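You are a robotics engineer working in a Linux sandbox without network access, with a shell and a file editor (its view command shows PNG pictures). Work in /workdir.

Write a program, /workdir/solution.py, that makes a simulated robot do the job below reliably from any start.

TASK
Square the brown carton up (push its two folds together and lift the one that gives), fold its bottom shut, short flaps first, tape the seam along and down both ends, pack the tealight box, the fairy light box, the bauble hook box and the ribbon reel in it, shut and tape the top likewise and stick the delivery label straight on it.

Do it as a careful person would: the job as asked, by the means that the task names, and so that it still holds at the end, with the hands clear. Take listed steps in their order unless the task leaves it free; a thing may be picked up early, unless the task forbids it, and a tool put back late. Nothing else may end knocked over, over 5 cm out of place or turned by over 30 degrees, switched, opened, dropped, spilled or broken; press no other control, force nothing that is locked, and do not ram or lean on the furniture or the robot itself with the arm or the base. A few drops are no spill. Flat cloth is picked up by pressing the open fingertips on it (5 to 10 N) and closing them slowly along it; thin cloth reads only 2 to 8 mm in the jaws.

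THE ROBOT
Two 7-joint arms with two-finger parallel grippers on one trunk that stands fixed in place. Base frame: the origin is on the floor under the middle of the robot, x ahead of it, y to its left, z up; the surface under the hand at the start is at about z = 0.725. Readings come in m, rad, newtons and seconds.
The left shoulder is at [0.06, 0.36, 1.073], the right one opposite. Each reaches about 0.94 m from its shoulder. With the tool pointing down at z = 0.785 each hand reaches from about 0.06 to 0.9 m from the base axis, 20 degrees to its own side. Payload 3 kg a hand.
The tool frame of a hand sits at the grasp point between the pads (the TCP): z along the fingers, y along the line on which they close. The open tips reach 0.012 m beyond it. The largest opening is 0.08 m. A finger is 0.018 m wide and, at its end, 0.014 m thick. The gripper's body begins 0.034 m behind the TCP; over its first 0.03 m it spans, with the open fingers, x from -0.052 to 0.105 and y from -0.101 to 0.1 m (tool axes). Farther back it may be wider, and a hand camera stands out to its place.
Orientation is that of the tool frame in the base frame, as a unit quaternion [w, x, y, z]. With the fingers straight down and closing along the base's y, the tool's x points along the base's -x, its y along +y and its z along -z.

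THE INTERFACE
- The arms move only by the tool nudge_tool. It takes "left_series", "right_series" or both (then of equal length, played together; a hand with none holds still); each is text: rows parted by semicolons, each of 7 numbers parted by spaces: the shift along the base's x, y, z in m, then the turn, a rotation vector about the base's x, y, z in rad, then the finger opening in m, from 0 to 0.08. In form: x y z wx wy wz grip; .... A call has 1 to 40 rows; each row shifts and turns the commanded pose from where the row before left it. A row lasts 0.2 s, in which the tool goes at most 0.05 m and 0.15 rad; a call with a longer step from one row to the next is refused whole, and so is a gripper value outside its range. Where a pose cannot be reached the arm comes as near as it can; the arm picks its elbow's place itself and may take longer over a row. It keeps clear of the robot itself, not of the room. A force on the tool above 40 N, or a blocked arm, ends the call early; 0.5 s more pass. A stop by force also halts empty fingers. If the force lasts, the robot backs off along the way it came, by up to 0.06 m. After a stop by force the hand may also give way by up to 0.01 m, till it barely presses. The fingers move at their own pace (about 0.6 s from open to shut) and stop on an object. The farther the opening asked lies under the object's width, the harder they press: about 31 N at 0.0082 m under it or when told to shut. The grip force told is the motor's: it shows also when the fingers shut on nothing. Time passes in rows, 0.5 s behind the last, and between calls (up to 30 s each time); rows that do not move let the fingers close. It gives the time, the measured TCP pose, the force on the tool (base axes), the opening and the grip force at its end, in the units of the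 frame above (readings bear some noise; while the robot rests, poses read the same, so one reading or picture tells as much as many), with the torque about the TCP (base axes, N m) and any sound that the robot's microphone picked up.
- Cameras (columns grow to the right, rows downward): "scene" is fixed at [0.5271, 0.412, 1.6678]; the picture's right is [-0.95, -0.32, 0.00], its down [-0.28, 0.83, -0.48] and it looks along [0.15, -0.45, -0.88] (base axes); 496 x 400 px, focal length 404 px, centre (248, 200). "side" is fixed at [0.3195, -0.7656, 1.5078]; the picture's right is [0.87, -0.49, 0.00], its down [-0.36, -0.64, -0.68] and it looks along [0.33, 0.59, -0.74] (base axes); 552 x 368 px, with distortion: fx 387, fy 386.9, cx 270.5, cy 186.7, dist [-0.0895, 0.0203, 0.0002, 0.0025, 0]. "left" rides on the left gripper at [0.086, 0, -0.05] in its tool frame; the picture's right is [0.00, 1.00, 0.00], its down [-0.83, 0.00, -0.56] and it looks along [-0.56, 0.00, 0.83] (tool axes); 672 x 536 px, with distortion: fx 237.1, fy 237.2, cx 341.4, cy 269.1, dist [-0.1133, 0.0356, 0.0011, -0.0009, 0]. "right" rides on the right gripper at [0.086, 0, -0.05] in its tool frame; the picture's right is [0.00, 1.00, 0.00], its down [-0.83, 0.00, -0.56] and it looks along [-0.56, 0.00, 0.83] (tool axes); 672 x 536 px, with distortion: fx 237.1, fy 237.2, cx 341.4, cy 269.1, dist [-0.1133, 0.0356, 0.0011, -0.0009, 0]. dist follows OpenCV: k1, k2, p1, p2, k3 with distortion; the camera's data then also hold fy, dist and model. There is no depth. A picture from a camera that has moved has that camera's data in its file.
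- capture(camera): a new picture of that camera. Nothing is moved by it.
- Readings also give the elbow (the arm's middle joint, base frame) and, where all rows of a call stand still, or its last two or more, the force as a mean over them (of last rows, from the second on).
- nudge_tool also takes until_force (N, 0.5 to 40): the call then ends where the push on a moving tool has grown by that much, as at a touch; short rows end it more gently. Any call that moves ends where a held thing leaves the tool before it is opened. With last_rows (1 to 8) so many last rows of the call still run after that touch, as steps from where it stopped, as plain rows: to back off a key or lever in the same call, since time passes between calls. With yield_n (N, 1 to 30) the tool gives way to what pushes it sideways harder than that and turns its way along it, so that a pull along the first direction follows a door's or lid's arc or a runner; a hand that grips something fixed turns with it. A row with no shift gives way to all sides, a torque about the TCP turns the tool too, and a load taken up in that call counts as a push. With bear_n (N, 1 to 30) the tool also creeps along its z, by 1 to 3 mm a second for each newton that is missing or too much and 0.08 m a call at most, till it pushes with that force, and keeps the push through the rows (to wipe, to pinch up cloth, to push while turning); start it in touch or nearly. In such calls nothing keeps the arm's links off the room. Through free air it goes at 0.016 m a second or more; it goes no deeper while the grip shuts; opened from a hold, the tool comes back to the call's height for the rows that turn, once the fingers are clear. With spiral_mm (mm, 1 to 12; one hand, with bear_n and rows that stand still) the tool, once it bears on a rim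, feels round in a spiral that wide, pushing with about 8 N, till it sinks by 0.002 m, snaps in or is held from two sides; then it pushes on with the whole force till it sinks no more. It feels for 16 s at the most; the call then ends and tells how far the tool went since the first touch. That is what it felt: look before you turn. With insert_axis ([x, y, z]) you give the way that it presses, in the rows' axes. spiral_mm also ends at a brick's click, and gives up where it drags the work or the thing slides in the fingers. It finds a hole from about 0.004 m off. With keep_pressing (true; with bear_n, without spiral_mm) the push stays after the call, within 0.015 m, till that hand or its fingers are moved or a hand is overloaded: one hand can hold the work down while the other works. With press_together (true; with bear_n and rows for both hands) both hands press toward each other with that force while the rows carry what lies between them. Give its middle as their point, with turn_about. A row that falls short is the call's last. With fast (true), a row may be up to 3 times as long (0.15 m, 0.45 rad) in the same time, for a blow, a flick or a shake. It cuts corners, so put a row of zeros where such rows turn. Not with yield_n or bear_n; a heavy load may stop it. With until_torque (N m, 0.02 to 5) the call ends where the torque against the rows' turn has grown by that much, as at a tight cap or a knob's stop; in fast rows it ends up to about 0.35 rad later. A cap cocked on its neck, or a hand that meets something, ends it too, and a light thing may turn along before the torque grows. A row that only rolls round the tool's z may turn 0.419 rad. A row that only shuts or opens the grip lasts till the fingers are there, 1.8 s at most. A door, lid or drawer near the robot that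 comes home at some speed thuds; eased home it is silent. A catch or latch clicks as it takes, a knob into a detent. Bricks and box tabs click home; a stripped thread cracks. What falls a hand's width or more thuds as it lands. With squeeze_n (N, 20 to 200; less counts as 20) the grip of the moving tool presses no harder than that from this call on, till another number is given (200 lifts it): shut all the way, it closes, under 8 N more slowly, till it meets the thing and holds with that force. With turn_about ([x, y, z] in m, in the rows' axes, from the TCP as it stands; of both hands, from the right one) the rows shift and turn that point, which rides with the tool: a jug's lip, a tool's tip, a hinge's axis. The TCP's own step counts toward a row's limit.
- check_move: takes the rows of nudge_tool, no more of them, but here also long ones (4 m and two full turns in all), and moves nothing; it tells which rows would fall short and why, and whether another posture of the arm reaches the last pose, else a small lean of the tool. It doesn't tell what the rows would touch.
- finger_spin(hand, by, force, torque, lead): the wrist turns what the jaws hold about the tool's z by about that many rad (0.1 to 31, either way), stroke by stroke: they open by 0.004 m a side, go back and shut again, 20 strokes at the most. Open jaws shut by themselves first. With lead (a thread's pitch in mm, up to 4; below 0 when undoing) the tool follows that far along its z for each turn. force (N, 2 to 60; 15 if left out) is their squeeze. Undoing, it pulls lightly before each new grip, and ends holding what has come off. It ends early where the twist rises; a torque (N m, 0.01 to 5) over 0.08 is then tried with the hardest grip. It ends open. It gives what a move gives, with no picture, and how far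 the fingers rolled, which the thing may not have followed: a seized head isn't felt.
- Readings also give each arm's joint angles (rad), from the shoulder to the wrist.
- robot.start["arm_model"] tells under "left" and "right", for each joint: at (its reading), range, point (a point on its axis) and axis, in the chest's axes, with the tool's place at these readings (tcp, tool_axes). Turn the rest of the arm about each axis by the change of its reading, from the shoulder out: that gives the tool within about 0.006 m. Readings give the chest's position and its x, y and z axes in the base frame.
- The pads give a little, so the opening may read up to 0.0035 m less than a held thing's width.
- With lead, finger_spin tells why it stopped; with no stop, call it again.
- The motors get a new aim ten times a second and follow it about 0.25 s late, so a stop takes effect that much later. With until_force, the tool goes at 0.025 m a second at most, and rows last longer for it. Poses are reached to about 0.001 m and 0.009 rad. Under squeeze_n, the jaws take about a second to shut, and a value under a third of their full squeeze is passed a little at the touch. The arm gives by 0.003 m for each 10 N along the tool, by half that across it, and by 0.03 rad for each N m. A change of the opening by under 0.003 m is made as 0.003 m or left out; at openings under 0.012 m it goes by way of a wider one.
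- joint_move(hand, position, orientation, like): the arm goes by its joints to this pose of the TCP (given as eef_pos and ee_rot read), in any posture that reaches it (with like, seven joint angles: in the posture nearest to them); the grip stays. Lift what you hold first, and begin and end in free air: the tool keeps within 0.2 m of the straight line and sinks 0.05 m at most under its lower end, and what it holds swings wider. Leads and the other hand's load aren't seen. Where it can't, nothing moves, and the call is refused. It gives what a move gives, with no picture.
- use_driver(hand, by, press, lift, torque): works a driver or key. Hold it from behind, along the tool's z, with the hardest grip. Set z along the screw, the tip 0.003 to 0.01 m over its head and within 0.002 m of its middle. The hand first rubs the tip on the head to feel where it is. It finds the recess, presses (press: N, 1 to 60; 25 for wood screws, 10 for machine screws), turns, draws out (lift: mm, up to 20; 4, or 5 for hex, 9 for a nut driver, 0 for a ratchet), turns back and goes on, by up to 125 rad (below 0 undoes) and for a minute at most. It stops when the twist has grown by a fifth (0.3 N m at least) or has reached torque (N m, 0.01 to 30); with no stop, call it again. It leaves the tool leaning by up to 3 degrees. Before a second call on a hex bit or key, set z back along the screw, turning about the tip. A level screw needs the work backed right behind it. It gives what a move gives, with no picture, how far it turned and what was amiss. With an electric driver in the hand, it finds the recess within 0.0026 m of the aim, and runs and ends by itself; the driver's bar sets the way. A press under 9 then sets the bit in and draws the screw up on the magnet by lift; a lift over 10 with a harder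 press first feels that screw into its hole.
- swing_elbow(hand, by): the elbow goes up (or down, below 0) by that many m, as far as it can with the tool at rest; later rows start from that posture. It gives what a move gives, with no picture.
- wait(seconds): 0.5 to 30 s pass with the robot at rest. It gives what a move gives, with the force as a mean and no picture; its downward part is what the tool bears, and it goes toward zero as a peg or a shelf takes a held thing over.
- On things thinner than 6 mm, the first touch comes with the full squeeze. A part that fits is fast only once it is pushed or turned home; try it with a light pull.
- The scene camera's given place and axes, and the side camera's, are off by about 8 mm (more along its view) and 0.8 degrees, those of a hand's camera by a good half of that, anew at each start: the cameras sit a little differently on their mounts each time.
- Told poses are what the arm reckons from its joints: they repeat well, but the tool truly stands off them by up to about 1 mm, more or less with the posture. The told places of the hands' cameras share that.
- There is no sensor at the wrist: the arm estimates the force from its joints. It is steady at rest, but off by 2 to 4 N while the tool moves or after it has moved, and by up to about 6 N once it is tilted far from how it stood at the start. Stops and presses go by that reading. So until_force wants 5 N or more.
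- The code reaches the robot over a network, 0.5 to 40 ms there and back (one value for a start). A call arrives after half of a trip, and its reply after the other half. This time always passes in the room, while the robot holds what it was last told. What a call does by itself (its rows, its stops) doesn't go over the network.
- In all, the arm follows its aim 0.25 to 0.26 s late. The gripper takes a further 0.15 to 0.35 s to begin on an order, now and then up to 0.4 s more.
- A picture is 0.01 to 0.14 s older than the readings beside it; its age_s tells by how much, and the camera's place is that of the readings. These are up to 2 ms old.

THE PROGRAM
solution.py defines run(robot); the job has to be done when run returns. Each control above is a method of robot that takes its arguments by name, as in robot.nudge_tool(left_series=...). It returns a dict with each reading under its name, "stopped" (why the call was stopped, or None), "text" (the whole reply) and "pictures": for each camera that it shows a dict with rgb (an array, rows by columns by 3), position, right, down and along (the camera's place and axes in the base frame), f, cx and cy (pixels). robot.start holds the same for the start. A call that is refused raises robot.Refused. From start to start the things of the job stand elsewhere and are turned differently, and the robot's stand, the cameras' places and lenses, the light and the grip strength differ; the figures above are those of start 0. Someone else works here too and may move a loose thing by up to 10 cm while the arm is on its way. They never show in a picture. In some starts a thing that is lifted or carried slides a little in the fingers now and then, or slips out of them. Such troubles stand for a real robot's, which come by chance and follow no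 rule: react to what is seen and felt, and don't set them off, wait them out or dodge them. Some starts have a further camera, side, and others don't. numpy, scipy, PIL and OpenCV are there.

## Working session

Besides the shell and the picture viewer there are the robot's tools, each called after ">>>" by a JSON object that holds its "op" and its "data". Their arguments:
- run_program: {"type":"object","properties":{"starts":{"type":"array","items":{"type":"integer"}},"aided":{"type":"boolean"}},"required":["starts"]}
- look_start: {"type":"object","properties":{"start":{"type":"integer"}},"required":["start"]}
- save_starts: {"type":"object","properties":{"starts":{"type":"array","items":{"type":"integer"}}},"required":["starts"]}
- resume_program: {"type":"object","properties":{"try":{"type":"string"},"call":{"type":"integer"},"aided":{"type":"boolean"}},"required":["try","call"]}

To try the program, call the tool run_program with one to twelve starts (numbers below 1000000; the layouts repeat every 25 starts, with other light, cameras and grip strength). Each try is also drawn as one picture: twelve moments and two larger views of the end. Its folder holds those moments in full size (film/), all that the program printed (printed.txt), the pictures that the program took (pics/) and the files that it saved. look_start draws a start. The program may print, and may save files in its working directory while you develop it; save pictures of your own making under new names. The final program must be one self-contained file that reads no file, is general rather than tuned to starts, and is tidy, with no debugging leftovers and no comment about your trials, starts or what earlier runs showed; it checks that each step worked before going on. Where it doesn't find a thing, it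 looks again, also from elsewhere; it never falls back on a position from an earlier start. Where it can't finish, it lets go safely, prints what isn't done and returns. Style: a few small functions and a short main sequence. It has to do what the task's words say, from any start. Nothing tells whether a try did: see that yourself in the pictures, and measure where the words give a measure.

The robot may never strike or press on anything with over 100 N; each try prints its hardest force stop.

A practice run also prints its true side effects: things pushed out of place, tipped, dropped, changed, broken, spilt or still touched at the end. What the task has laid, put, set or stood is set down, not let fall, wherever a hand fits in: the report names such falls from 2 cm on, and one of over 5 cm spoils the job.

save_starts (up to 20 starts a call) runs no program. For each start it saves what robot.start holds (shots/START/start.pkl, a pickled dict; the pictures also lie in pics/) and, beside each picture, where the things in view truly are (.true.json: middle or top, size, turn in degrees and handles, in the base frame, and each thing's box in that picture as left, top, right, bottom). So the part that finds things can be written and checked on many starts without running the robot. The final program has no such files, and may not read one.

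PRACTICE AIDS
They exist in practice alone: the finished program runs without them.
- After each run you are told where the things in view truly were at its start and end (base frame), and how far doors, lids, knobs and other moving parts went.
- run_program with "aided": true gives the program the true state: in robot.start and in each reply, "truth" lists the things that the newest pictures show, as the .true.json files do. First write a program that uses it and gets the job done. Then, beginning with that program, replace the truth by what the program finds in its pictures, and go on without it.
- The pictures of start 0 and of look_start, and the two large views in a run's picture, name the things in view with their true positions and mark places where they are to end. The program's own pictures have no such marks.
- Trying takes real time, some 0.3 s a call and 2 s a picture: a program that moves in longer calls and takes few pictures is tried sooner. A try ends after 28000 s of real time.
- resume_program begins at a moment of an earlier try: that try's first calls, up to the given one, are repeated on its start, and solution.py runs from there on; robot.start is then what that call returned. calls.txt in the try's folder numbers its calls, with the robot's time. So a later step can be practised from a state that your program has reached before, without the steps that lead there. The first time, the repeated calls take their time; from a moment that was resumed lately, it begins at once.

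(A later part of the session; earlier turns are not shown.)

```bash
cd /workdir && ls && wc -l src/*.py && cat mk.sh
```

```text
__pycache__
dev
dgun.py
dry.py
dryall.sh
ed.py
fake.py
geo.py
guns.json
kin.py
leaf.py
lk.py
mk.sh
mont.py
old
pics
runs
shots
solution.py
src
src_056
src_061
start0
t105.py
tab.py
tlie.py
tlie2.py
tpl.py
tst.py
v
vt.py
  229 src/1_core.py
  160 src/2_shapes.py
  384 src/3_sight.py
  937 src/4_steps.py
   75 src/5_main.py
   50 src/6_dev.py
 1835 total
#!/bin/bash
# mk.sh final | dev [run:stage,run:stage...|- [stop]]
cd /workdir
if [ "$1" = final ]; then cat src/[1-5]_*.py | grep -v '#D$' | python3 -c "import sys; print(sys.stdin.read().rstrip())" > solution.py; else cat src/[1-6]_*.py > solution.py; fi
python3 - "$@" <<'P'
import sys,base64,pickle,glob
a=sys.argv[1:]; s=open('/workdir/solution.py').read()
if len(a)>1 and a[1]!='-':
    L=[]
    for item in a[1].split(','):
        r,k=item.split(':'); r=r.replace('_','_start')
        f=glob.glob(f'/workdir/runs/{r}{"" if "_" in r else "*"}/stage{int(k):02d}.pkl')[0]; b=open(f,'rb').read(); L.append(base64.b64encode(b)); print('resume',f.split('/')[-2],'call',pickle.loads(b)['calls'])
    s=s.replace('RESUME = None','RESUME = '+repr(L))
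if len(a)>2: s=s.replace('STOP = None','STOP = '+a[2])
open('/workdir/solution.py','w').write(s)
P
python3 -m py_compile solution.py && wc -l solution.py
```

```bash
cd /workdir && cat src/1_core.py src/2_shapes.py
```

```text
"""Square a flat carton up, tape its bottom, pack four goods in it, tape its top and label it.

Lengths are in metres and angles in degrees. A spot is (x, y, yaw) on the table; the steps give their
poses in the frame of the spot at which the hand cameras have just seen the thing.
"""
import itertools
from collections import namedtuple
from contextlib import suppress

import cv2
import numpy as np
from scipy.spatial.transform import Rotation

X, Y, Z = np.eye(3)
DOWN = np.diag([-1.0, 1.0, -1.0])
SIDE = {'left': 1, 'right': -1}
TABLE = 0.725
TIP = 0.012                      # fingertips beyond the grasp point
FINGER = 0.009                   # half the width of a finger
SHOULDER = np.array([0.06, 0.36, 1.073])
WORK = np.array([0.646, -0.14, -7.0])    # where both hands reach all round the carton
EASY_POSTURE = [0, 0, 0, 2.1, 0, 1, 0]

Pose = namedtuple('Pose', 'p R grip')


class Trouble(Exception):
    """A move or a step did not go as planned."""


def require(condition, complaint):
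    if not condition:
        raise Trouble(complaint)


# ---------------------------------------------------------------- geometry

def vec(*values):
    return np.array(values, float)


def sin(angle):
    return np.sin(np.radians(angle))


def cos(angle):
    return np.cos(np.radians(angle))


def rot(axis, angle):
    return cv2.Rodrigues(np.radians(angle) * np.asarray(axis, float))[0]


def wrap(angle, period=360):
    return (angle + period / 2) % period - period / 2


def aim(yaw, lean=0, toward=0):
    """Fingers down and turned by yaw, the wrist leaning toward the given compass direction."""
    return rot(rot(Z, toward) @ Y, lean) @ rot(Z, yaw) @ DOWN


def tip(point, R, grip=None):
    """The pose that has its fingertips at the point."""
    return Pose(np.asarray(point, float) - TIP * R[:, 2], R, grip)


def shifted(pose, by, grip=None):
    return Pose(pose.p + by, pose.R, pose.grip if grip is None else grip)


def at(spot, points):
    """Points given in the frame of a spot, in the base frame."""
    return np.asarray(points) @ rot(Z, spot[2]).T + vec(spot[0], spot[1], 0)


def seen_from(spot, points):
    """Points given in the base frame, in the frame of a spot."""
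    return (np.asarray(points) - vec(spot[0], spot[1], 0)) @ rot(Z, spot[2])


def placed(spot, pose):
    return Pose(at(spot, pose.p), rot(Z, spot[2]) @ pose.R, pose.grip)


def apart(spot, other):
    """How far two spots differ, a turn counting as its arc at 0.1 m."""
    return np.hypot(*(spot[:2] - other[:2])) + 0.1 * abs(np.radians(wrap(spot[2] - other[2])))


def swing_and_twist(hand, R):
    """Split an orientation into a lean from straight down and a roll within the wrist's range."""
    axis = np.cross(-Z, R[:, 2])
    lean = np.degrees(np.arctan2(np.linalg.norm(axis), -R[2, 2]))
    swing = axis * lean / max(np.linalg.norm(axis), 1e-9)
    rest = rot(swing, -1) @ R @ DOWN
    middle = SIDE[hand] * (-60 + 0.75 * lean)
    return np.r_[swing, middle + wrap(np.degrees(np.arctan2(rest[1, 0], rest[0, 0])) - middle)]


def between(hand, start, end, count):
    """Evenly spaced poses from start to end that never roll the wrist past its stop."""
    first, last = swing_and_twist(hand, start.R), swing_and_twist(hand, end.R)
    for share in np.linspace(0, 1, count + 1)[1:]:
        turn = first + share * (last - first)
        yield Pose(start.p + share * (end.p - start.p), rot(turn[:3], 1) @ aim(turn[3]), end.grip)


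# ---------------------------------------------------------------- moving

class Arms:
    """Plays lists of poses on one arm or on both together."""

    def __init__(self, robot):
        self.robot = robot
        self.readings = robot.start
        self.held = {}           # for a hand: what it holds, and its pose in that thing's frame
        self.lost = set()        # what has slipped from a hand
        self.heard = '' #D
        self.goal = {hand: self.pose(hand)._replace(grip=0.08) for hand in SIDE}

    def pose(self, hand):
        w, x, y, z = self.readings[hand + '_ee_rot']
        return Pose(np.array(self.readings[hand + '_eef_pos']), Rotation.from_quat([x, y, z, w]).as_matrix(), None)

    def force(self, hand):
        return np.array(self.readings[hand + '_ft_force'])

    def width(self, hand):
        return self.readings[hand + '_width']

    def note(self, reply):
        self.readings = reply
        self.heard += ' '.join(line for line in reply['text'].split('\n') if 'heard' in line) #D

    def wait(self, seconds):
        self.note(self.robot.wait(seconds=seconds))

    def paths(self, ways, step, turn):
        """Cut the ways into rows of the same number, from the present goals on; a hand that holds a thing stays shut."""
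        paths = {hand: [self.goal[hand]] for hand in ways}
        for ends in itertools.zip_longest(*ways.values()):
            legs, count = {}, 1
            for hand, end in zip(ways, ends):
                start = paths[hand][-1]
                end = end or start
                if end.grip is None or hand in self.held:
                    end = end._replace(grip=start.grip)
                change = swing_and_twist(hand, end.R) - swing_and_twist(hand, start.R)
                angle = np.linalg.norm(change[:3]) + abs(change[3])
                count = max(count, np.linalg.norm(end.p - start.p) / step, angle / turn)
                legs[hand] = (start, end)
            for hand, leg in legs.items():
                paths[hand] += between(hand, *leg, int(np.ceil(count - 1e-6)))
        return paths

    @staticmethod
    def series(paths):
        def row(a, b):
            turn = Rotation.from_matrix(b.R @ a.R.T).as_rotvec()
            return ' '.join(f'{value:.6f}' for value in (*(b.p.round(4) - a.p.round(4)), *turn, np.clip(b.grip, 0, 0.08)))
        return {hand + '_series': '; '.join(map(row, path, path[1:])) for hand, path in paths.items()}

    def move(self, spot=(0, 0, 0), left=(), right=(), step=0.045, turn=8, **options):
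        """Follow the poses, given in the frame of the spot. Returns whether a touch ended the move."""
        ways = {hand: [placed(spot, pose) for pose in way] for hand, way in zip(SIDE, (left, right)) if way}
        paths = self.paths(ways, step, turn)
        for first in range(0, len(next(iter(paths.values()))) - 1, 40):
            part = {hand: path[first:first + 41] for hand, path in paths.items()}
            self.note(self.robot.nudge_tool(**self.series(part), **options))
            reply = self.readings
            fault = reply['stopped'] or next((l for l in reply['text'].split('\n') if 'out of reach' in l), None)
            for hand, path in part.items():
                strayed = fault or 'bear_n' in options
                self.goal[hand] = self.pose(hand)._replace(grip=path[-1].grip) if strayed else path[-1]
            require(self.still_holds('left the tool' in (fault or '')), 'a thing has slipped from the hand')
            if fault and 'until_force' in options and 'as much as was asked' in fault:
                return True
            require(not fault, fault)
        return False

    def shift(self, hand, by, grip=None, **options):
        return self.move(**{hand: [shifted(self.goal[hand], by, grip)]}, **options)

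    def hold(self, hand, name, grasp, squeeze):
        self.shift(hand, 0 * Z, 0, squeeze_n=squeeze)
        self.held[hand] = (name, grasp)

    def let_go(self, hand, opening):
        self.held.pop(hand, None)
        self.shift(hand, 0 * Z, opening)

    def still_holds(self, slipped=False):
        """Forget what is no longer between the fingers; returns whether all is."""
        empty = [hand for hand, (name, _) in self.held.items() if slipped or name != 'label' and self.width(hand) < 0.012]
        self.lost.update(self.held.pop(hand)[0] for hand in empty)
        return not empty

    def route(self, hand, end, height):
        """Up to the height, across, and down to the end."""
        start = self.goal[hand]
        return [shifted(start, max(0, height - start.p[2]) * Z), shifted(end, max(0, height - end.p[2]) * Z), end]

    def travel(self, spot=(0, 0, 0), height=1.06, turn=8, **ends):
        self.move(turn=turn, **{hand: self.route(hand, placed(spot, end), height) for hand, end in ends.items()})
        self.settle(*ends)

    def settle(self, *hands):
        """Take over the measured pose of hands in free air, so that the rows' small errors do not add up."""
        for hand in hands:
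            self.goal[hand] = self.pose(hand)._replace(grip=self.goal[hand].grip)

    def tangled(self, hand, limit=1.6):
        """Whether the shoulder has flipped into its mirrored posture, in which the elbow gets in the way."""
        angles = self.readings[hand + '_joint angles']
        return max(abs(angles[0]), abs(angles[2]), abs(angles[4])) > limit

    def untangle(self, hand, pose):
        """Go by the joints to the pose, in the plain posture."""
        x, y, z, w = Rotation.from_matrix(pose.R).as_quat()
        self.note(self.robot.joint_move(hand=hand, position=list(map(float, pose.p)), like=EASY_POSTURE,
                                        orientation=list(map(float, (w, x, y, z)))))
        self.settle(hand)

    def reaches(self, hand, way):
        paths = self.paths({hand: way}, step=0.25, turn=30)
        return 'every row is in reach' in self.robot.check_move(**self.series(paths))['text']


# ---------------------------------------------------------------- shapes
# A shape is a list of prisms, and a prism is an array of its two end polygons.

CARD = 0.0035
LENGTH, WIDTH, HEIGHT, FLAP = 0.22, 0.15, 0.102, 0.0755     # from crease to crease
STEP = 0.004                     # the short flaps' creases lie this much nearer to the middle
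FOLD = (LENGTH + WIDTH) / 2      # from the middle of the flat carton to either fold
GOODS = {'tealight box': (0.118, 0.042, 0.036), 'fairy light box': (0.085, 0.05, 0.04),
         'bauble hook box': (0.065, 0.045, 0.025), 'ribbon reel': (0.056, 0.056, 0.03)}
LABEL = (0.114, 0.076)
FEEDER = TABLE + 0.075
HANDLE = vec(-0.0774, -0.0254, TABLE + 0.029)                # where the tape gun is gripped, from its roll's middle
ROLLER = vec(0.1044, -0.0596, TABLE + 0.029)
ROLLER_RADIUS = 0.012

# The tape gun lies hub up, but may fall on any side: for each lie its turn and the height of its roll's middle.
HUB_UP, HUB_DOWN, ON_ROLL, ON_ROLLER = range(4)
LIES = [(np.eye(3), 0.029), (rot(X, 180), 0.029), (rot(Y, -20.7) @ rot(X, -90), 0.0528), (rot(Y, -6.9) @ rot(X, 90), 0.0587)]

# The squared carton turns about its cross axis by quarters; each stance has its own middle height.
FLAT, ON_END, BOTTOM_UP, ON_OTHER_END, UPRIGHT = range(5)
MIDDLE = TABLE + vec(CARD, LENGTH / 2 + CARD, HEIGHT / 2 + FLAP, LENGTH / 2 + CARD, (HEIGHT + CARD) / 2)
OUTWARD = (-X, X, Y, -Y)         # near, far, left and right wall
SHORT, LONG = slice(1, 3), slice(3, 5)    # the flaps in a form
SPLAYED = vec(0, -46, -46, -55, -55)

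# The hand as boxes in the tool frame: body, cable block, camera, camera stalk and wrist.
HAND = [((-0.02, -0.102, -0.06), (0.02, 0.102, -0.034)), ((-0.031, -0.102, -0.125), (0.031, 0.102, -0.06)),
        ((-0.052, -0.015, -0.08), (0, 0.015, -0.045)), ((0.068, -0.013, -0.075), (0.105, 0.013, -0.04)),
        ((0, -0.013, -0.085), (0.105, 0.013, -0.06)), ((-0.055, -0.055, -0.3), (0.055, 0.055, -0.1))]


def slab(corner, a, b, c):
    ring = corner + np.array([0 * a, a, a + b, b])
    return np.array([ring, ring + c])


def block(x, y, z):
    """A box between the given limits."""
    return slab(vec(x[0], y[0], z[0]), (x[1] - x[0]) * X, (y[1] - y[0]) * Y, (z[1] - z[0]) * Z)


def drum(x, y, radius, z):
    angles = np.arange(0, 360, 18)
    return np.array([np.c_[x + radius * cos(angles), y + radius * sin(angles), 0 * angles + level] for level in z])


def flat_shape():
    long, short = HEIGHT / 2 + FLAP, HEIGHT / 2 + FLAP - STEP
    return [block((-long, long), (FOLD - LENGTH, FOLD), (TABLE, TABLE + CARD)),
            block((-long, long), (-FOLD, LENGTH - FOLD), (TABLE + 0.009, TABLE + 0.0125)),
            block((-short, short), (-FOLD, FOLD), (TABLE + 0.003, TABLE + 0.0085))]


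def carton_shape(stance, form):
    """The squared carton. Its form is its shear and the angles of the flaps at the end that is (or will next be) up."""
    shear, lower = form[0], 90 if stance >= ON_OTHER_END else 0
    shape = []
    for out, upper in zip(OUTWARD, form[1:]):
        is_long = abs(out[1])
        along = np.cross(Z, out) * (LENGTH if is_long else WIDTH)
        corner = out * (WIDTH if is_long else LENGTH) / 2 - along / 2
        half = HEIGHT / 2 - (0 if is_long else STEP)
        shape.append(slab(corner - half * Z, along, 2 * half * Z, CARD * out))
        for up, angle in ((Z, upper), (-Z, lower)):
            flap, face = up * cos(angle) - out * sin(angle), out * cos(angle) + up * sin(angle)
            shape.append(slab(corner + half * up + CARD / 2 * (out - face), along, FLAP * flap, CARD * face))
    skew = np.array([[cos(shear), 0, 0], [sin(shear), 1, 0], [0, 0, 1]])
    if stance in (BOTTOM_UP, UPRIGHT):
        return [prism @ skew + MIDDLE[stance] * Z for prism in shape]
    return [prism @ (rot(Y, -90) @ skew).T + (TABLE + CARD + LENGTH / 2 * cos(shear)) * Z for prism in shape]


def good_size(name, lie):
    """A box that has fallen over lies on its side, and the reel upside down."""
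    length, width, height = GOODS[name]
    return (length, height, width) if lie and length != width else GOODS[name]


def good_shape(length, width, height):
    if length == width:
        return [drum(0, 0, width / 2, (TABLE, TABLE + height))]
    return [block((-length / 2, length / 2), (-width / 2, width / 2), (TABLE, TABLE + height))]


def in_lie(lie, points):
    """Where points of the gun as it lies hub up are in another lie."""
    turn, height = LIES[lie]
    return (points - HANDLE * Z) @ turn.T + (TABLE + height) * Z


def gun_shape(lie):
    """Its roll, its handle, its roller with the tape that runs there, and the rest of its nose."""
    tape = (TABLE + 0.005, TABLE + 0.053)
    parts = [drum(0, 0, 0.0528, tape), block((-0.1874, -0.0644), (-0.0364, -0.0144), (TABLE + 0.014, TABLE + 0.044)),
             np.array([[(-0.01, -0.052, z), (0.106, -0.072, z), (0.116, -0.06, z), (0.105, -0.048, z)] for z in tape]),
             block((0.07, 0.117), (-0.072, -0.018), (TABLE, TABLE + 0.058))]
    return [in_lie(lie, prism) for prism in parts]


def gun_plate(lie):
    """The outer face of the side plate on which the gun's parts are mounted."""
    corners = [(-0.075, -0.041), (-0.075, 0.014), (0.051, 0.014), (0.103, -0.061), (0.097, -0.069)]
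    return in_lie(lie, np.array([[(x, y, TABLE + 0.001) for x, y in corners]]))


def label_shape():
    return [block((-LABEL[0] / 2, LABEL[0] / 2), (-LABEL[1] / 2, LABEL[1] / 2), (FEEDER - 0.0002, FEEDER))]


def feeder_shape():
    return [block((-LABEL[0] / 2, 0.075), (-0.053, 0.053), (TABLE, FEEDER + 0.01))]


def cloud(shape, spacing=0.012):
    """Points all over the shape's side faces and its two ends."""
    points = []
    for prism in shape:
        axis = prism.mean(axis=1, keepdims=True).repeat(prism.shape[1], axis=1)
        for inner, outer in ((prism[0], prism[1]), (axis[0], prism[0]), (axis[1], prism[1])):
            for a, b, c, d in zip(inner, outer, np.roll(inner, 1, 0), np.roll(outer, 1, 0)):
                u = np.linspace(0, 1, 2 + int(np.linalg.norm(b - a) / spacing))[:, None, None]
                v = np.linspace(0, 1, 2 + int(np.linalg.norm(d - b) / spacing))[None, :, None]
                points.append(((a + u * (b - a)) * (1 - v) + (c + u * (d - c)) * v).reshape(-1, 3))
    return np.unique(np.concatenate(points).round(3), axis=0)


def gap(points, boxes):
    """The least distance from the points to the boxes; negative where one is inside."""
    beyond = [np.maximum(low - points, points - high) for low, high in np.array(boxes)]
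    return min((np.linalg.norm(np.maximum(d, 0), axis=1) + np.minimum(d.max(axis=1), 0)).min() for d in beyond)


def wrist(hand, pose):
    """The middle of the wrist, and the way from there to the shoulder."""
    middle = pose.p - 0.21 * pose.R[:, 2]
    return middle, SHOULDER * (1, SIDE[hand], 1) - middle


def hand_gap(hand, pose, points):
    """How near the hand and the joint behind it come to the points or to the table."""
    middle, back = wrist(hand, pose)
    back -= (back @ pose.R[:, 2]) * pose.R[:, 2]
    joint = np.linalg.norm(points - middle - 0.088 * back / np.linalg.norm(back), axis=1).min() - 0.085
    outer = pose.grip / 2 + 0.014
    fingers = [((-FINGER, -outer, -0.01), (FINGER, outer, TIP)), ((-0.011, -outer - 0.012, -0.034), (0.011, outer + 0.012, -0.01))]
    lowest = pose.p[2] + (np.array(HAND) * pose.R[2]).min(axis=1).sum(axis=1).min()
    return min(gap((points - pose.p) @ pose.R, HAND + fingers), joint, lowest - TABLE - 0.004)


def hand_shape(pose, opening):
    """What the hand's body and fingers hide from a camera."""
    shape = [block(*zip(*box)) for box in HAND[:2]]
    for side in (1, -1):
        inner = side * opening / 2
        shape.append(block((-0.01, 0.01), (inner, inner + side * 0.016), (-0.012, TIP + 0.001)))
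        shape.append(slab(vec(-0.012, inner, -0.006), 0.024 * X, side * 0.018 * Y, vec(0, side * 0.012, -0.034)))
    return [prism @ pose.R.T + pose.p for prism in shape]
```

```bash
cd /workdir && cat src/3_sight.py
```

```text
# ---------------------------------------------------------------- seeing

# Each colour's hue (the direction of log R/G and log B/G), the tolerance of that, and its least saturation.
HUES = {'card': (-61, 16, 0.2), 'red': (-4, 26, 0.4), 'red or amber': (-35, 60, 0.5),
        'green': (-140, 40, 0.14), 'blue': (138, 40, 0.12)}
GLOSSY = ('green', 'blue')       # these show white where they glare
COLOURS = {'carton': 'card', 'tape gun': 'red', 'label': 'paper', 'tealight box': 'green', 'fairy light box': 'blue',
           'ribbon reel': 'red', 'bauble hook box': 'white'}
FALLEN_COLOURS = {**COLOURS, 'tape gun': 'red or amber', 'ribbon reel': 'white'}
HANDLE_SECTION = [*itertools.product((-0.011, 0.011), (-0.0125, 0.0125)), *itertools.product((-0.0074, 0.0074), (-0.016, 0.016))]
# Things of which only some parts show the colour.
MARKS = {'tape gun': [drum(0.002, 0.0015, 0.0384, (TABLE + 0.0535, TABLE + 0.054)),
                      np.array([[(x, -0.0256 + y, TABLE + 0.029 + z) for y, z in HANDLE_SECTION] for x in (-0.186, -0.061)])],
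         'ribbon reel': [drum(0, 0, 0.024, (TABLE + 0.0298, TABLE + 0.03))]}
# For a search: the size of the patch of colour, the turn after which it looks the same, and the area.
GOODS_AREA = (0.48, 1.02, -0.42, 0.47)
SEARCH = {'carton': (0.25, 180, (0.5, 0.9, -0.45, 0.1)), 'tape gun': (0.07, 360, (0.5, 1.1, -0.8, 0.05)),
          'label': (0.09, 180, (0.55, 1.05, -0.85, -0.35)), 'tealight box': (0.07, 180, GOODS_AREA),
          'fairy light box': (0.06, 180, GOODS_AREA), 'bauble hook box': (0.05, 180, GOODS_AREA), 'ribbon reel': (0.05, 1, GOODS_AREA)}
Sighting = namedtuple('Sighting', 'quality spot form')
CLEAR = 1.3                      # the quality of a sighting that is beyond doubt
ENOUGH = {'white': 1.05, 'paper': 1.05, 'red or amber': 0.65}    # the least quality, where it differs from the usual
FLAP_DOUBT = 150                 # pixels of card in the wrong place
LOOSE_MOUNT = vec(0.004, 0.004, 0.005, 0.5, 0.5, 0.5)


def quality(sighting):
    return sighting.quality


def looseness(name):
    """How far a rough spot of the thing may be off; the round reel has no yaw to fit."""
    return vec(0.01, 0.01, 0 if name == 'ribbon reel' else 5)


def ramp(value, low, high):
    return np.clip((value - low) / (high - low), 0, 1)


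def sample(image, pixels):
    """The image's values at an array of pixel places; zero outside it."""
    places = np.clip(pixels, -9, 9999).astype(np.float32)
    return cv2.remap(image, places.reshape(len(places), -1, 2), None, cv2.INTER_LINEAR).reshape(places.shape[:-1] + image.shape[2:])


class View:
    """A picture of a hand's camera, freed of distortion. The mount corrects the camera's told place."""

    def __init__(self, picture, mount):
        self.lens = np.array([[picture['f'], 0, picture['cx']], [0, picture.get('fy', picture['f']), picture['cy']], [0, 0, 1]])
        flat = cv2.undistort(picture['rgb'], self.lens, np.array(picture.get('dist', np.zeros(5)), float))
        self.rgb = cv2.GaussianBlur(flat.astype(np.float32), (0, 0), 0.7)
        self.axes = np.c_[picture['right'], picture['down'], picture['along']]
        self.place, self.mount = np.array(picture['position']), mount
        self.free = np.pad(np.ones(np.array(flat.shape[:2]) // 2 - 6, np.uint8), 3)
        self.grey, self.maps = None, {}

    def screen(self, shape):
        """Leave out what the shape hides."""
        self.free[cv2.dilate(self.shadow(shape), np.ones((9, 9))) > 0] = 0

    def project(self, points):
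        """Pixels, and depths along the camera's axis."""
        local = ((points - self.place) @ self.axes - self.mount[:3]) @ rot(self.mount[3:], 1)
        return local @ self.lens[:2].T / np.maximum(local[..., 2:], 0.01), local[..., 2]

    def shadow(self, shape):
        """What the shape covers, at half the picture's size. A lone polygon hides the rest when it faces the camera."""
        mask = np.zeros_like(self.free)
        for prism in shape:
            pixels, depth = self.project(prism.reshape(-1, 3))
            if depth.max() > 0.02 and (len(prism) > 1 or cv2.contourArea(pixels.astype(np.float32), True) < 0):
                cv2.fillConvexPoly(mask, cv2.convexHull((4 * pixels - 2).round().astype(np.int32)), len(prism) - 1, shift=3)
        return mask

    def sees(self, pixels):
        return sample(self.free, pixels / 2) > 0

    def table_grey(self):
        pixels, _ = self.project(grid(0.58, 0.92, -0.7, 0.38, 0.01, TABLE).reshape(-1, 3))
        colours = sample(self.rgb, pixels)[self.sees(pixels)]
        near = np.abs(np.log((colours + 1) / np.median(colours, axis=0))).max(axis=1) < 0.3
        return np.median(colours[near], axis=0)

    def likeness(self, colour):
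        """From 0 to 1, how much each pixel is of the colour; at half the picture's size."""
        if colour not in self.maps:
            tone = np.log((cv2.resize(self.rgb, self.free.shape[::-1], interpolation=cv2.INTER_AREA) + 4) / (self.grey + 4))
            red, blue = tone[..., 0] - tone[..., 1], tone[..., 2] - tone[..., 1]
            like = ramp(tone.mean(axis=2), 0.3, 0.7)
            if colour in ('white', 'paper'):
                like *= ramp(np.hypot(red, blue), 0.4, 0.27)
            elif colour != 'light':
                hue, tolerance, least = HUES[colour]
                off = abs(wrap(np.degrees(np.arctan2(blue, red)) - hue))
                like = ramp(off, tolerance, tolerance / 2) * ramp(np.hypot(red, blue), 0.75 * least, 1.15 * least)
            self.maps[colour] = like.astype(np.float32)
        return self.maps[colour]

    def likeness_at(self, colour, pixels):
        return sample(self.likeness(colour), pixels / 2 - 0.25)

    def fill(self, shape, colour):
        """The number of pixels in the shape's outline and the colour's sum over them; the same for a rim round it."""
        mask = self.shadow(shape)
        zones = mask & self.free, (cv2.dilate(mask, np.ones((7, 7))) - mask) & self.free
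        maps = self.likeness(colour), self.likeness('light' if colour == 'white' else colour)
        return np.array([cv2.countNonZero(zone) * vec(1, cv2.mean(like, zone)[0]) for like, zone in zip(maps, zones)])

    def shows_tape(self, points, across):
        """For each point on the card, whether a strip through it looks unlike the bare card on both sides."""
        offsets = vec(-0.016, -0.01, 0.01, 0.016, -0.045, -0.038, 0.038, 0.045)
        pixels, depth = self.project(points[:, None] + offsets[:, None] * across)
        tone = np.log(sample(self.rgb, pixels) + 4)
        change = np.median(tone[:, :4], axis=1) - np.median(tone[:, 4:], axis=1)
        self.signal = np.where((self.sees(pixels) & (depth > 0.03)).all(axis=1), np.maximum(change[:, 0] - change[:, 2], change.min(axis=1)), np.nan) #D
        tinted, glaring = change[:, 0] - change[:, 2] > 0.2, change.min(axis=1) > 0.2
        return (self.sees(pixels) & (depth > 0.03)).all(axis=1) & (tinted | glaring)

    def outline(self, shape):
        """Places along the shape's outline: the weights that mix each from its corners, and the outward directions."""
        corners = np.concatenate([prism.reshape(-1, 3) for prism in shape])
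        pixels, depth = self.project(corners)
        pick, mixes, normals, first = np.eye(len(corners)), [], [], 0
        for prism in shape:
            hull = first + cv2.convexHull(pixels[first:first + prism.size // 3].astype(np.float32), returnPoints=False).ravel()
            first += prism.size // 3
            for a, b in zip(hull, np.roll(hull, -1)):
                along = pixels[b] - pixels[a]
                count = int(np.clip(np.linalg.norm(along) / 6, 1, 40))
                share = (np.arange(count)[:, None] + 0.5) / count
                mixes.append(pick[a] * (1 - share) + pick[b] * share)
                normals.append(np.tile(vec(along[1], -along[0]) / (np.linalg.norm(along) + 1e-9), (count, 1)))
        mix, normal = np.concatenate(mixes), np.concatenate(normals)
        places, depth = self.project(mix @ corners)
        inside, outside = (sample(self.shadow(shape), (places + far * normal) / 2) > 0 for far in (-3, 4))
        keep = self.sees(places) & (depth > 0.03) & ~outside & (inside | (len(shape[-1]) > 1))
        return mix[keep], normal[keep], places[keep]

    def edges(self, places, normal, colour, reach):
        """How far along each direction the colour's edge lies; nan where there is none within reach."""
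        steps = np.arange(-reach - 3, reach + 3.1, 0.25)
        line = places[:, None] + steps[:, None] * normal[:, None]
        rgb, like = sample(self.rgb, line), self.likeness_at(colour, line)
        if colour in GLOSSY:
            like = np.maximum(like, 0.5 * self.likeness_at('white', line))
        change = np.linalg.norm(rgb[:, 16:-8] - rgb[:, 8:-16], axis=2)
        inside, outside, steps = like[:, :-24], like[:, 24:], steps[12:-12]
        rough = (change * (inside + 0.1) * (1.2 - outside) * np.exp(-(steps / reach) ** 2 / 2)).argmax(axis=1)
        best = np.where(abs(steps - steps[rough, None]) <= 1, change, 0).argmax(axis=1)
        rows = np.arange(len(places))
        return np.where((change[rows, best] > 8) & (inside[rows, best] > 0.2) & (abs(steps[best]) < reach), steps[best], np.nan)


def grid(x_from, x_to, y_from, y_to, step, z):
    x, y = np.mgrid[x_from:x_to:step, y_from:y_to:step]
    return np.dstack([x, y, z + 0 * x])


def overlap(views, shape, colour):
    """A score that peaks where the colour fills the shape, and the colour's contrast across the outline."""
    (area, inside), (rim_area, outside) = sum(view.fill(shape, colour) for view in views)
    return inside - 0.4 * area - 0.5 * outside, inside / (area + 10) - outside / (rim_area + 1)


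def climb(score, values, steps):
    """Change the values in place, one by one and in ever smaller steps, as long as the score grows."""
    best = score()
    for scale in (1, 0.5, 0.25):
        for _ in range(8):
            before = best
            for index, way in itertools.product(np.flatnonzero(steps), (scale, -scale)):
                values[index] += way * steps[index]
                now = score()
                if now > best:
                    best = now
                else:
                    values[index] -= way * steps[index]
            if best == before:
                break


def fit_edges(views, things, values, spreads, reaches=(7, 4, 2.5)):
    """Change the values in place until the outlines of the things, each a shape's function and a colour, lie on edges.

    Returns the share of the outlines that does.
    """
    cuts = np.cumsum([len(array) for array in values])[:-1]
    guess, spread = np.concatenate(values), np.concatenate(spreads)
    state = np.zeros(len(guess))

    def misses(state, matches):
        for array, part in zip(values, np.split(guess + state * spread, cuts)):
            array[:] = part
        corners = [np.concatenate([prism.reshape(-1, 3) for prism in shape_of()]) for shape_of, _ in things]
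        return np.concatenate([[]] + [((view.project(mix @ corners[index])[0] - aims) * normal).sum(axis=1)
                                      for view, index, mix, normal, aims in matches])

    for reach in reaches:
        matches, total = [], 5
        for view, (index, (shape_of, colour)) in itertools.product(views, enumerate(things)):
            mix, normal, places = view.outline(shape_of())
            if len(places):
                offset = view.edges(places, normal, colour, reach)
                found = ~np.isnan(offset)
                matches.append((view, index, mix[found], normal[found], (places + offset[:, None] * normal)[found]))
                total += len(places)
        miss = misses(state, matches)
        slopes = np.array([(misses(state + 0.01 * unit, matches) - miss) / 0.01 for unit in np.eye(len(state))]).T
        step = 0 * state
        for scale in np.linspace(reach, reach / 5, 8):
            weighted = slopes.T / (1 + ((miss + slopes @ step) / scale) ** 2) ** 2 / 4
            step = -np.linalg.solve(weighted @ slopes + np.eye(len(state)), weighted @ miss + state)
        state += step
        miss = misses(state, matches)
    return (abs(miss) < 1.5).sum() / total


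def likely_spots(views, colour, level, size, area):
    """Where on a level plane a patch of the colour of about that size stands out most."""
    places = grid(*area, 0.005, level)
    seen, colours = 0.5, 0
    for view in views:
        pixels, depth = view.project(places)
        shown = view.sees(pixels) & (depth > 0.03)
        seen, colours = seen + shown, colours + shown * view.likeness_at(colour, pixels)
    border = cv2.BORDER_CONSTANT if size > 0.1 else cv2.BORDER_REFLECT      # a large patch all but fills its area
    inner, outer = (cv2.GaussianBlur(colours / seen, (0, 0), size * share / 0.005, borderType=border) for share in (0.3, 0.8))
    height = inner - 1.6 * outer
    peaks = (height == cv2.dilate(height, np.ones((7, 7)))) & (height > 0.3 * height.max()) & (height > 0.02)
    return places[peaks][np.argsort(-height[peaks])[:5], :2]


class Bench:
    """The arms, and what the hand cameras have shown of the things on the table."""

    def __init__(self, robot):
        self.robot, self.arms = robot, Arms(robot)
        self.mounts, self.grey = {hand: np.zeros(6) for hand in SIDE}, {}
        self.stance, self.form = FLAT, np.zeros(5)
        self.lie = dict.fromkeys(COLOURS, 0)
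        self.spot = {}           # the things on the table
        self.stowed = set()      # what is in or on the carton
        self.home = None         # where the tape gun belongs

    def shape(self, name, form=None):
        if name == 'carton':
            return flat_shape() if self.stance == FLAT else carton_shape(self.stance, self.form if form is None else form)
        if name in GOODS:
            return good_shape(*self.size(name))
        return gun_shape(self.lie[name]) if name == 'tape gun' else label_shape()

    def size(self, name):
        return good_size(name, self.lie[name])

    def points_of(self, name):
        return at(self.spot[name], cloud(feeder_shape() if name == 'label' else self.shape(name)))

    def points(self, *but):
        return np.concatenate([np.zeros((0, 3))] + [self.points_of(name) for name in self.spot if name not in but])

    def colour(self, name):
        return (FALLEN_COLOURS if self.lie[name] else COLOURS)[name]

    def marks(self, name, spot, form=None, raised=0):
        """The parts of the thing that show its colour, were it at the spot."""
        parts, colour = self.shape(name, form), self.colour(name)
        if colour == 'red':
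            parts = MARKS[name]
        elif colour == 'white':
            parts = [np.array([parts[0][1] - 0.0002 * Z, parts[0][1]])]
        elif name == 'tape gun':
            parts = [*parts[:3], gun_plate(self.lie[name])]
        return [at(spot, prism) + raised * Z for prism in parts]

    def view(self, hand):
        view = View(self.robot.capture(camera=hand)['pictures'][hand], self.mounts[hand])
        for each in SIDE:
            pose = self.arms.pose(each)
            view.screen(hand_shape(pose, self.arms.width(each)))
            if each in self.arms.held:
                name, grasp = self.arms.held[each]
                view.screen([(prism - grasp.p) @ grasp.R @ pose.R.T + pose.p for prism in self.shape(name)])
        if hand not in self.grey:
            self.grey[hand] = view.table_grey()
        view.grey = self.grey[hand]
        return view

    def fit(self, name, views, spot, form, raised=0):
        """Fit the thing's outline to the edges in the pictures, from the spot and the form on."""
        spot, form, colour, bends = spot.copy(), form.copy(), self.colour(name), np.zeros(5)
        if name == 'carton' and self.stance != FLAT:
            bends[0] = 6 if self.stance == ON_END else 1
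            bends[1:] = (form[1:] < 80) * (self.stance in (BOTTOM_UP, UPRIGHT)) * (8 if len(views) > 1 else 2)
        things = [(lambda: self.marks(name, spot, form, raised), colour)]
        on_edges = fit_edges(views, things, [spot, form], [0.4 * looseness(name), bends])
        return Sighting(on_edges + overlap(views, things[0][0](), colour)[1], spot, form)

    def roam(self, name, views, spot, form, raised=0):
        """Move the outline onto the nearest patch of the thing's colour and fit it there."""
        spot = spot.copy()
        climb(lambda: overlap(views, self.marks(name, spot, form, raised), self.colour(name))[0], spot, 1.4 * looseness(name))
        starts = [vec(*at(spot, along * X)[:2], spot[2]) for along in (0, 0.007, -0.007, 0.014, -0.014)]
        return max((self.fit(name, views, start, form, raised) for start in starts), key=quality)

    def guesses(self, name, views, area, raised=0):
        """The spots in the area at which the thing most likely is."""
        size, period, _ = SEARCH[name]
        colour, scored, marks = self.colour(name), [], self.marks(name, 0 * Z, raised=raised)
        patches = [mark.mean(axis=(0, 1)) for mark in marks[:2]] if name == 'tape gun' else [marks[0].max(axis=(0, 1)) * Z]
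        for patch in patches:
            for place in likely_spots(views, colour, patch[2], size, area):
                spots = [vec(*(place - (rot(Z, yaw) @ patch)[:2]), yaw) for yaw in np.arange(-period / 2, period / 2, 15)]
                scores = [overlap(views, self.marks(name, spot, raised=raised), colour)[0] for spot in spots]
                scored.append((max(scores), spots[np.argmax(scores)]))
        return [spot for _, spot in sorted(scored, key=lambda pair: -pair[0])[:3]]

    def sight(self, name, views, spot, form, area=None, raised=0):
        """The best sighting at or near the spot, or else anywhere in the area."""
        best = Sighting(0, spot, form)
        if spot is not None:
            best = self.fit(name, views, spot, form, raised)
            best = max(best, self.roam(name, views, spot, form, raised), key=lambda other: other.quality + 0.04 * (other is best))
        if area and best.quality < CLEAR:
            best = max([best] + [self.roam(name, views, guess, form, raised) for guess in self.guesses(name, views, area, raised)], key=quality)
        print('   sight', name, len(views), round(best.quality, 2), best.spot is None or best.spot.round(4), best.form.round() if name == 'carton' else '') #D
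        return best

    def seen_form(self, views, spot, form):
        """The carton's form, with any flap put right that the views clearly show at another angle."""
        for index in range(1, 5):
            forms = [np.where(np.arange(5) == index, angle, form) for angle in (form[index], -55, -25, 0, 50, 90)]
            scores = [overlap(views, self.marks('carton', spot, other), 'card')[0] for other in forms]
            if max(scores) > scores[0] + FLAP_DOUBT:
                form = forms[np.argmax(scores)]
        return form

    def find_lie(self, name, views, area, levels=(0,)):
        """Tell on which side a thing lies that has fallen; returns the quality of its best sighting."""
        qualities = []
        for lie in range(1 if name not in self.arms.lost else len(LIES) if name == 'tape gun' else 2):
            self.lie[name] = lie
            best = max(self.sight(name, views, None, self.form, area, raised).quality for raised in levels)
            qualities.append(best - 0.3 * (lie > 0 and name == 'ribbon reel'))
        self.lie[name] = int(np.argmax(qualities))
        return max(qualities)

    def find(self, name, views, area=None):
        """Take the thing's spot from the views; returns whether they show it."""
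        if name != 'carton' and self.stance != FLAT:
            for view in views:
                view.screen(self.marks('carton', self.spot['carton']))
        if area and name in self.arms.lost:
            self.find_lie(name, views, area)
        best = self.sight(name, views, self.spot.get(name), self.form, area)
        if name == 'carton' and self.stance in (BOTTOM_UP, UPRIGHT) and len(views) > 1:
            spot = best.spot if best.quality > CLEAR else self.spot[name]
            form = self.seen_form(views, spot, best.form)
            if form is not best.form:
                best = max(best, self.sight(name, views, spot, form), key=quality)
        found = best.quality > ENOUGH.get(self.colour(name), 0.85)
        if found:
            self.spot[name], self.form = best.spot, best.form
        return found

    def look(self, name, *hands):
        """Find the thing again with these hands' cameras; returns its spot."""
        require(self.find(name, [self.view(hand) for hand in hands]), f'the {name} is not where it was')
        return self.spot[name]

    def stays(self, name, hand):
        """Whether the thing, though partly hidden, is still seen at its spot."""
        seen = self.sight(name, [self.view(hand)], self.spot[name], self.form)
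        return seen.quality > 0.6 and apart(seen.spot, self.spot[name]) < 0.014

    def calibrate(self, views):
        """Correct the cameras' mounts so that all views agree on the things that are easy to tell."""
        found = {name: self.sight(name, views, None, self.form, SEARCH[name][2]) for name in COLOURS if name != 'bauble hook box'}
        spots = {name: sighting.spot for name, sighting in found.items() if sighting.quality > 0.75}
        things = [(lambda name=name: self.marks(name, spots[name]), COLOURS[name]) for name in spots]
        fit_edges(views, things, [*spots.values(), *self.mounts.values()], [*map(looseness, spots), LOOSE_MOUNT, LOOSE_MOUNT],
                  reaches=(8, 6, 5, 4, 3, 2.5))
```

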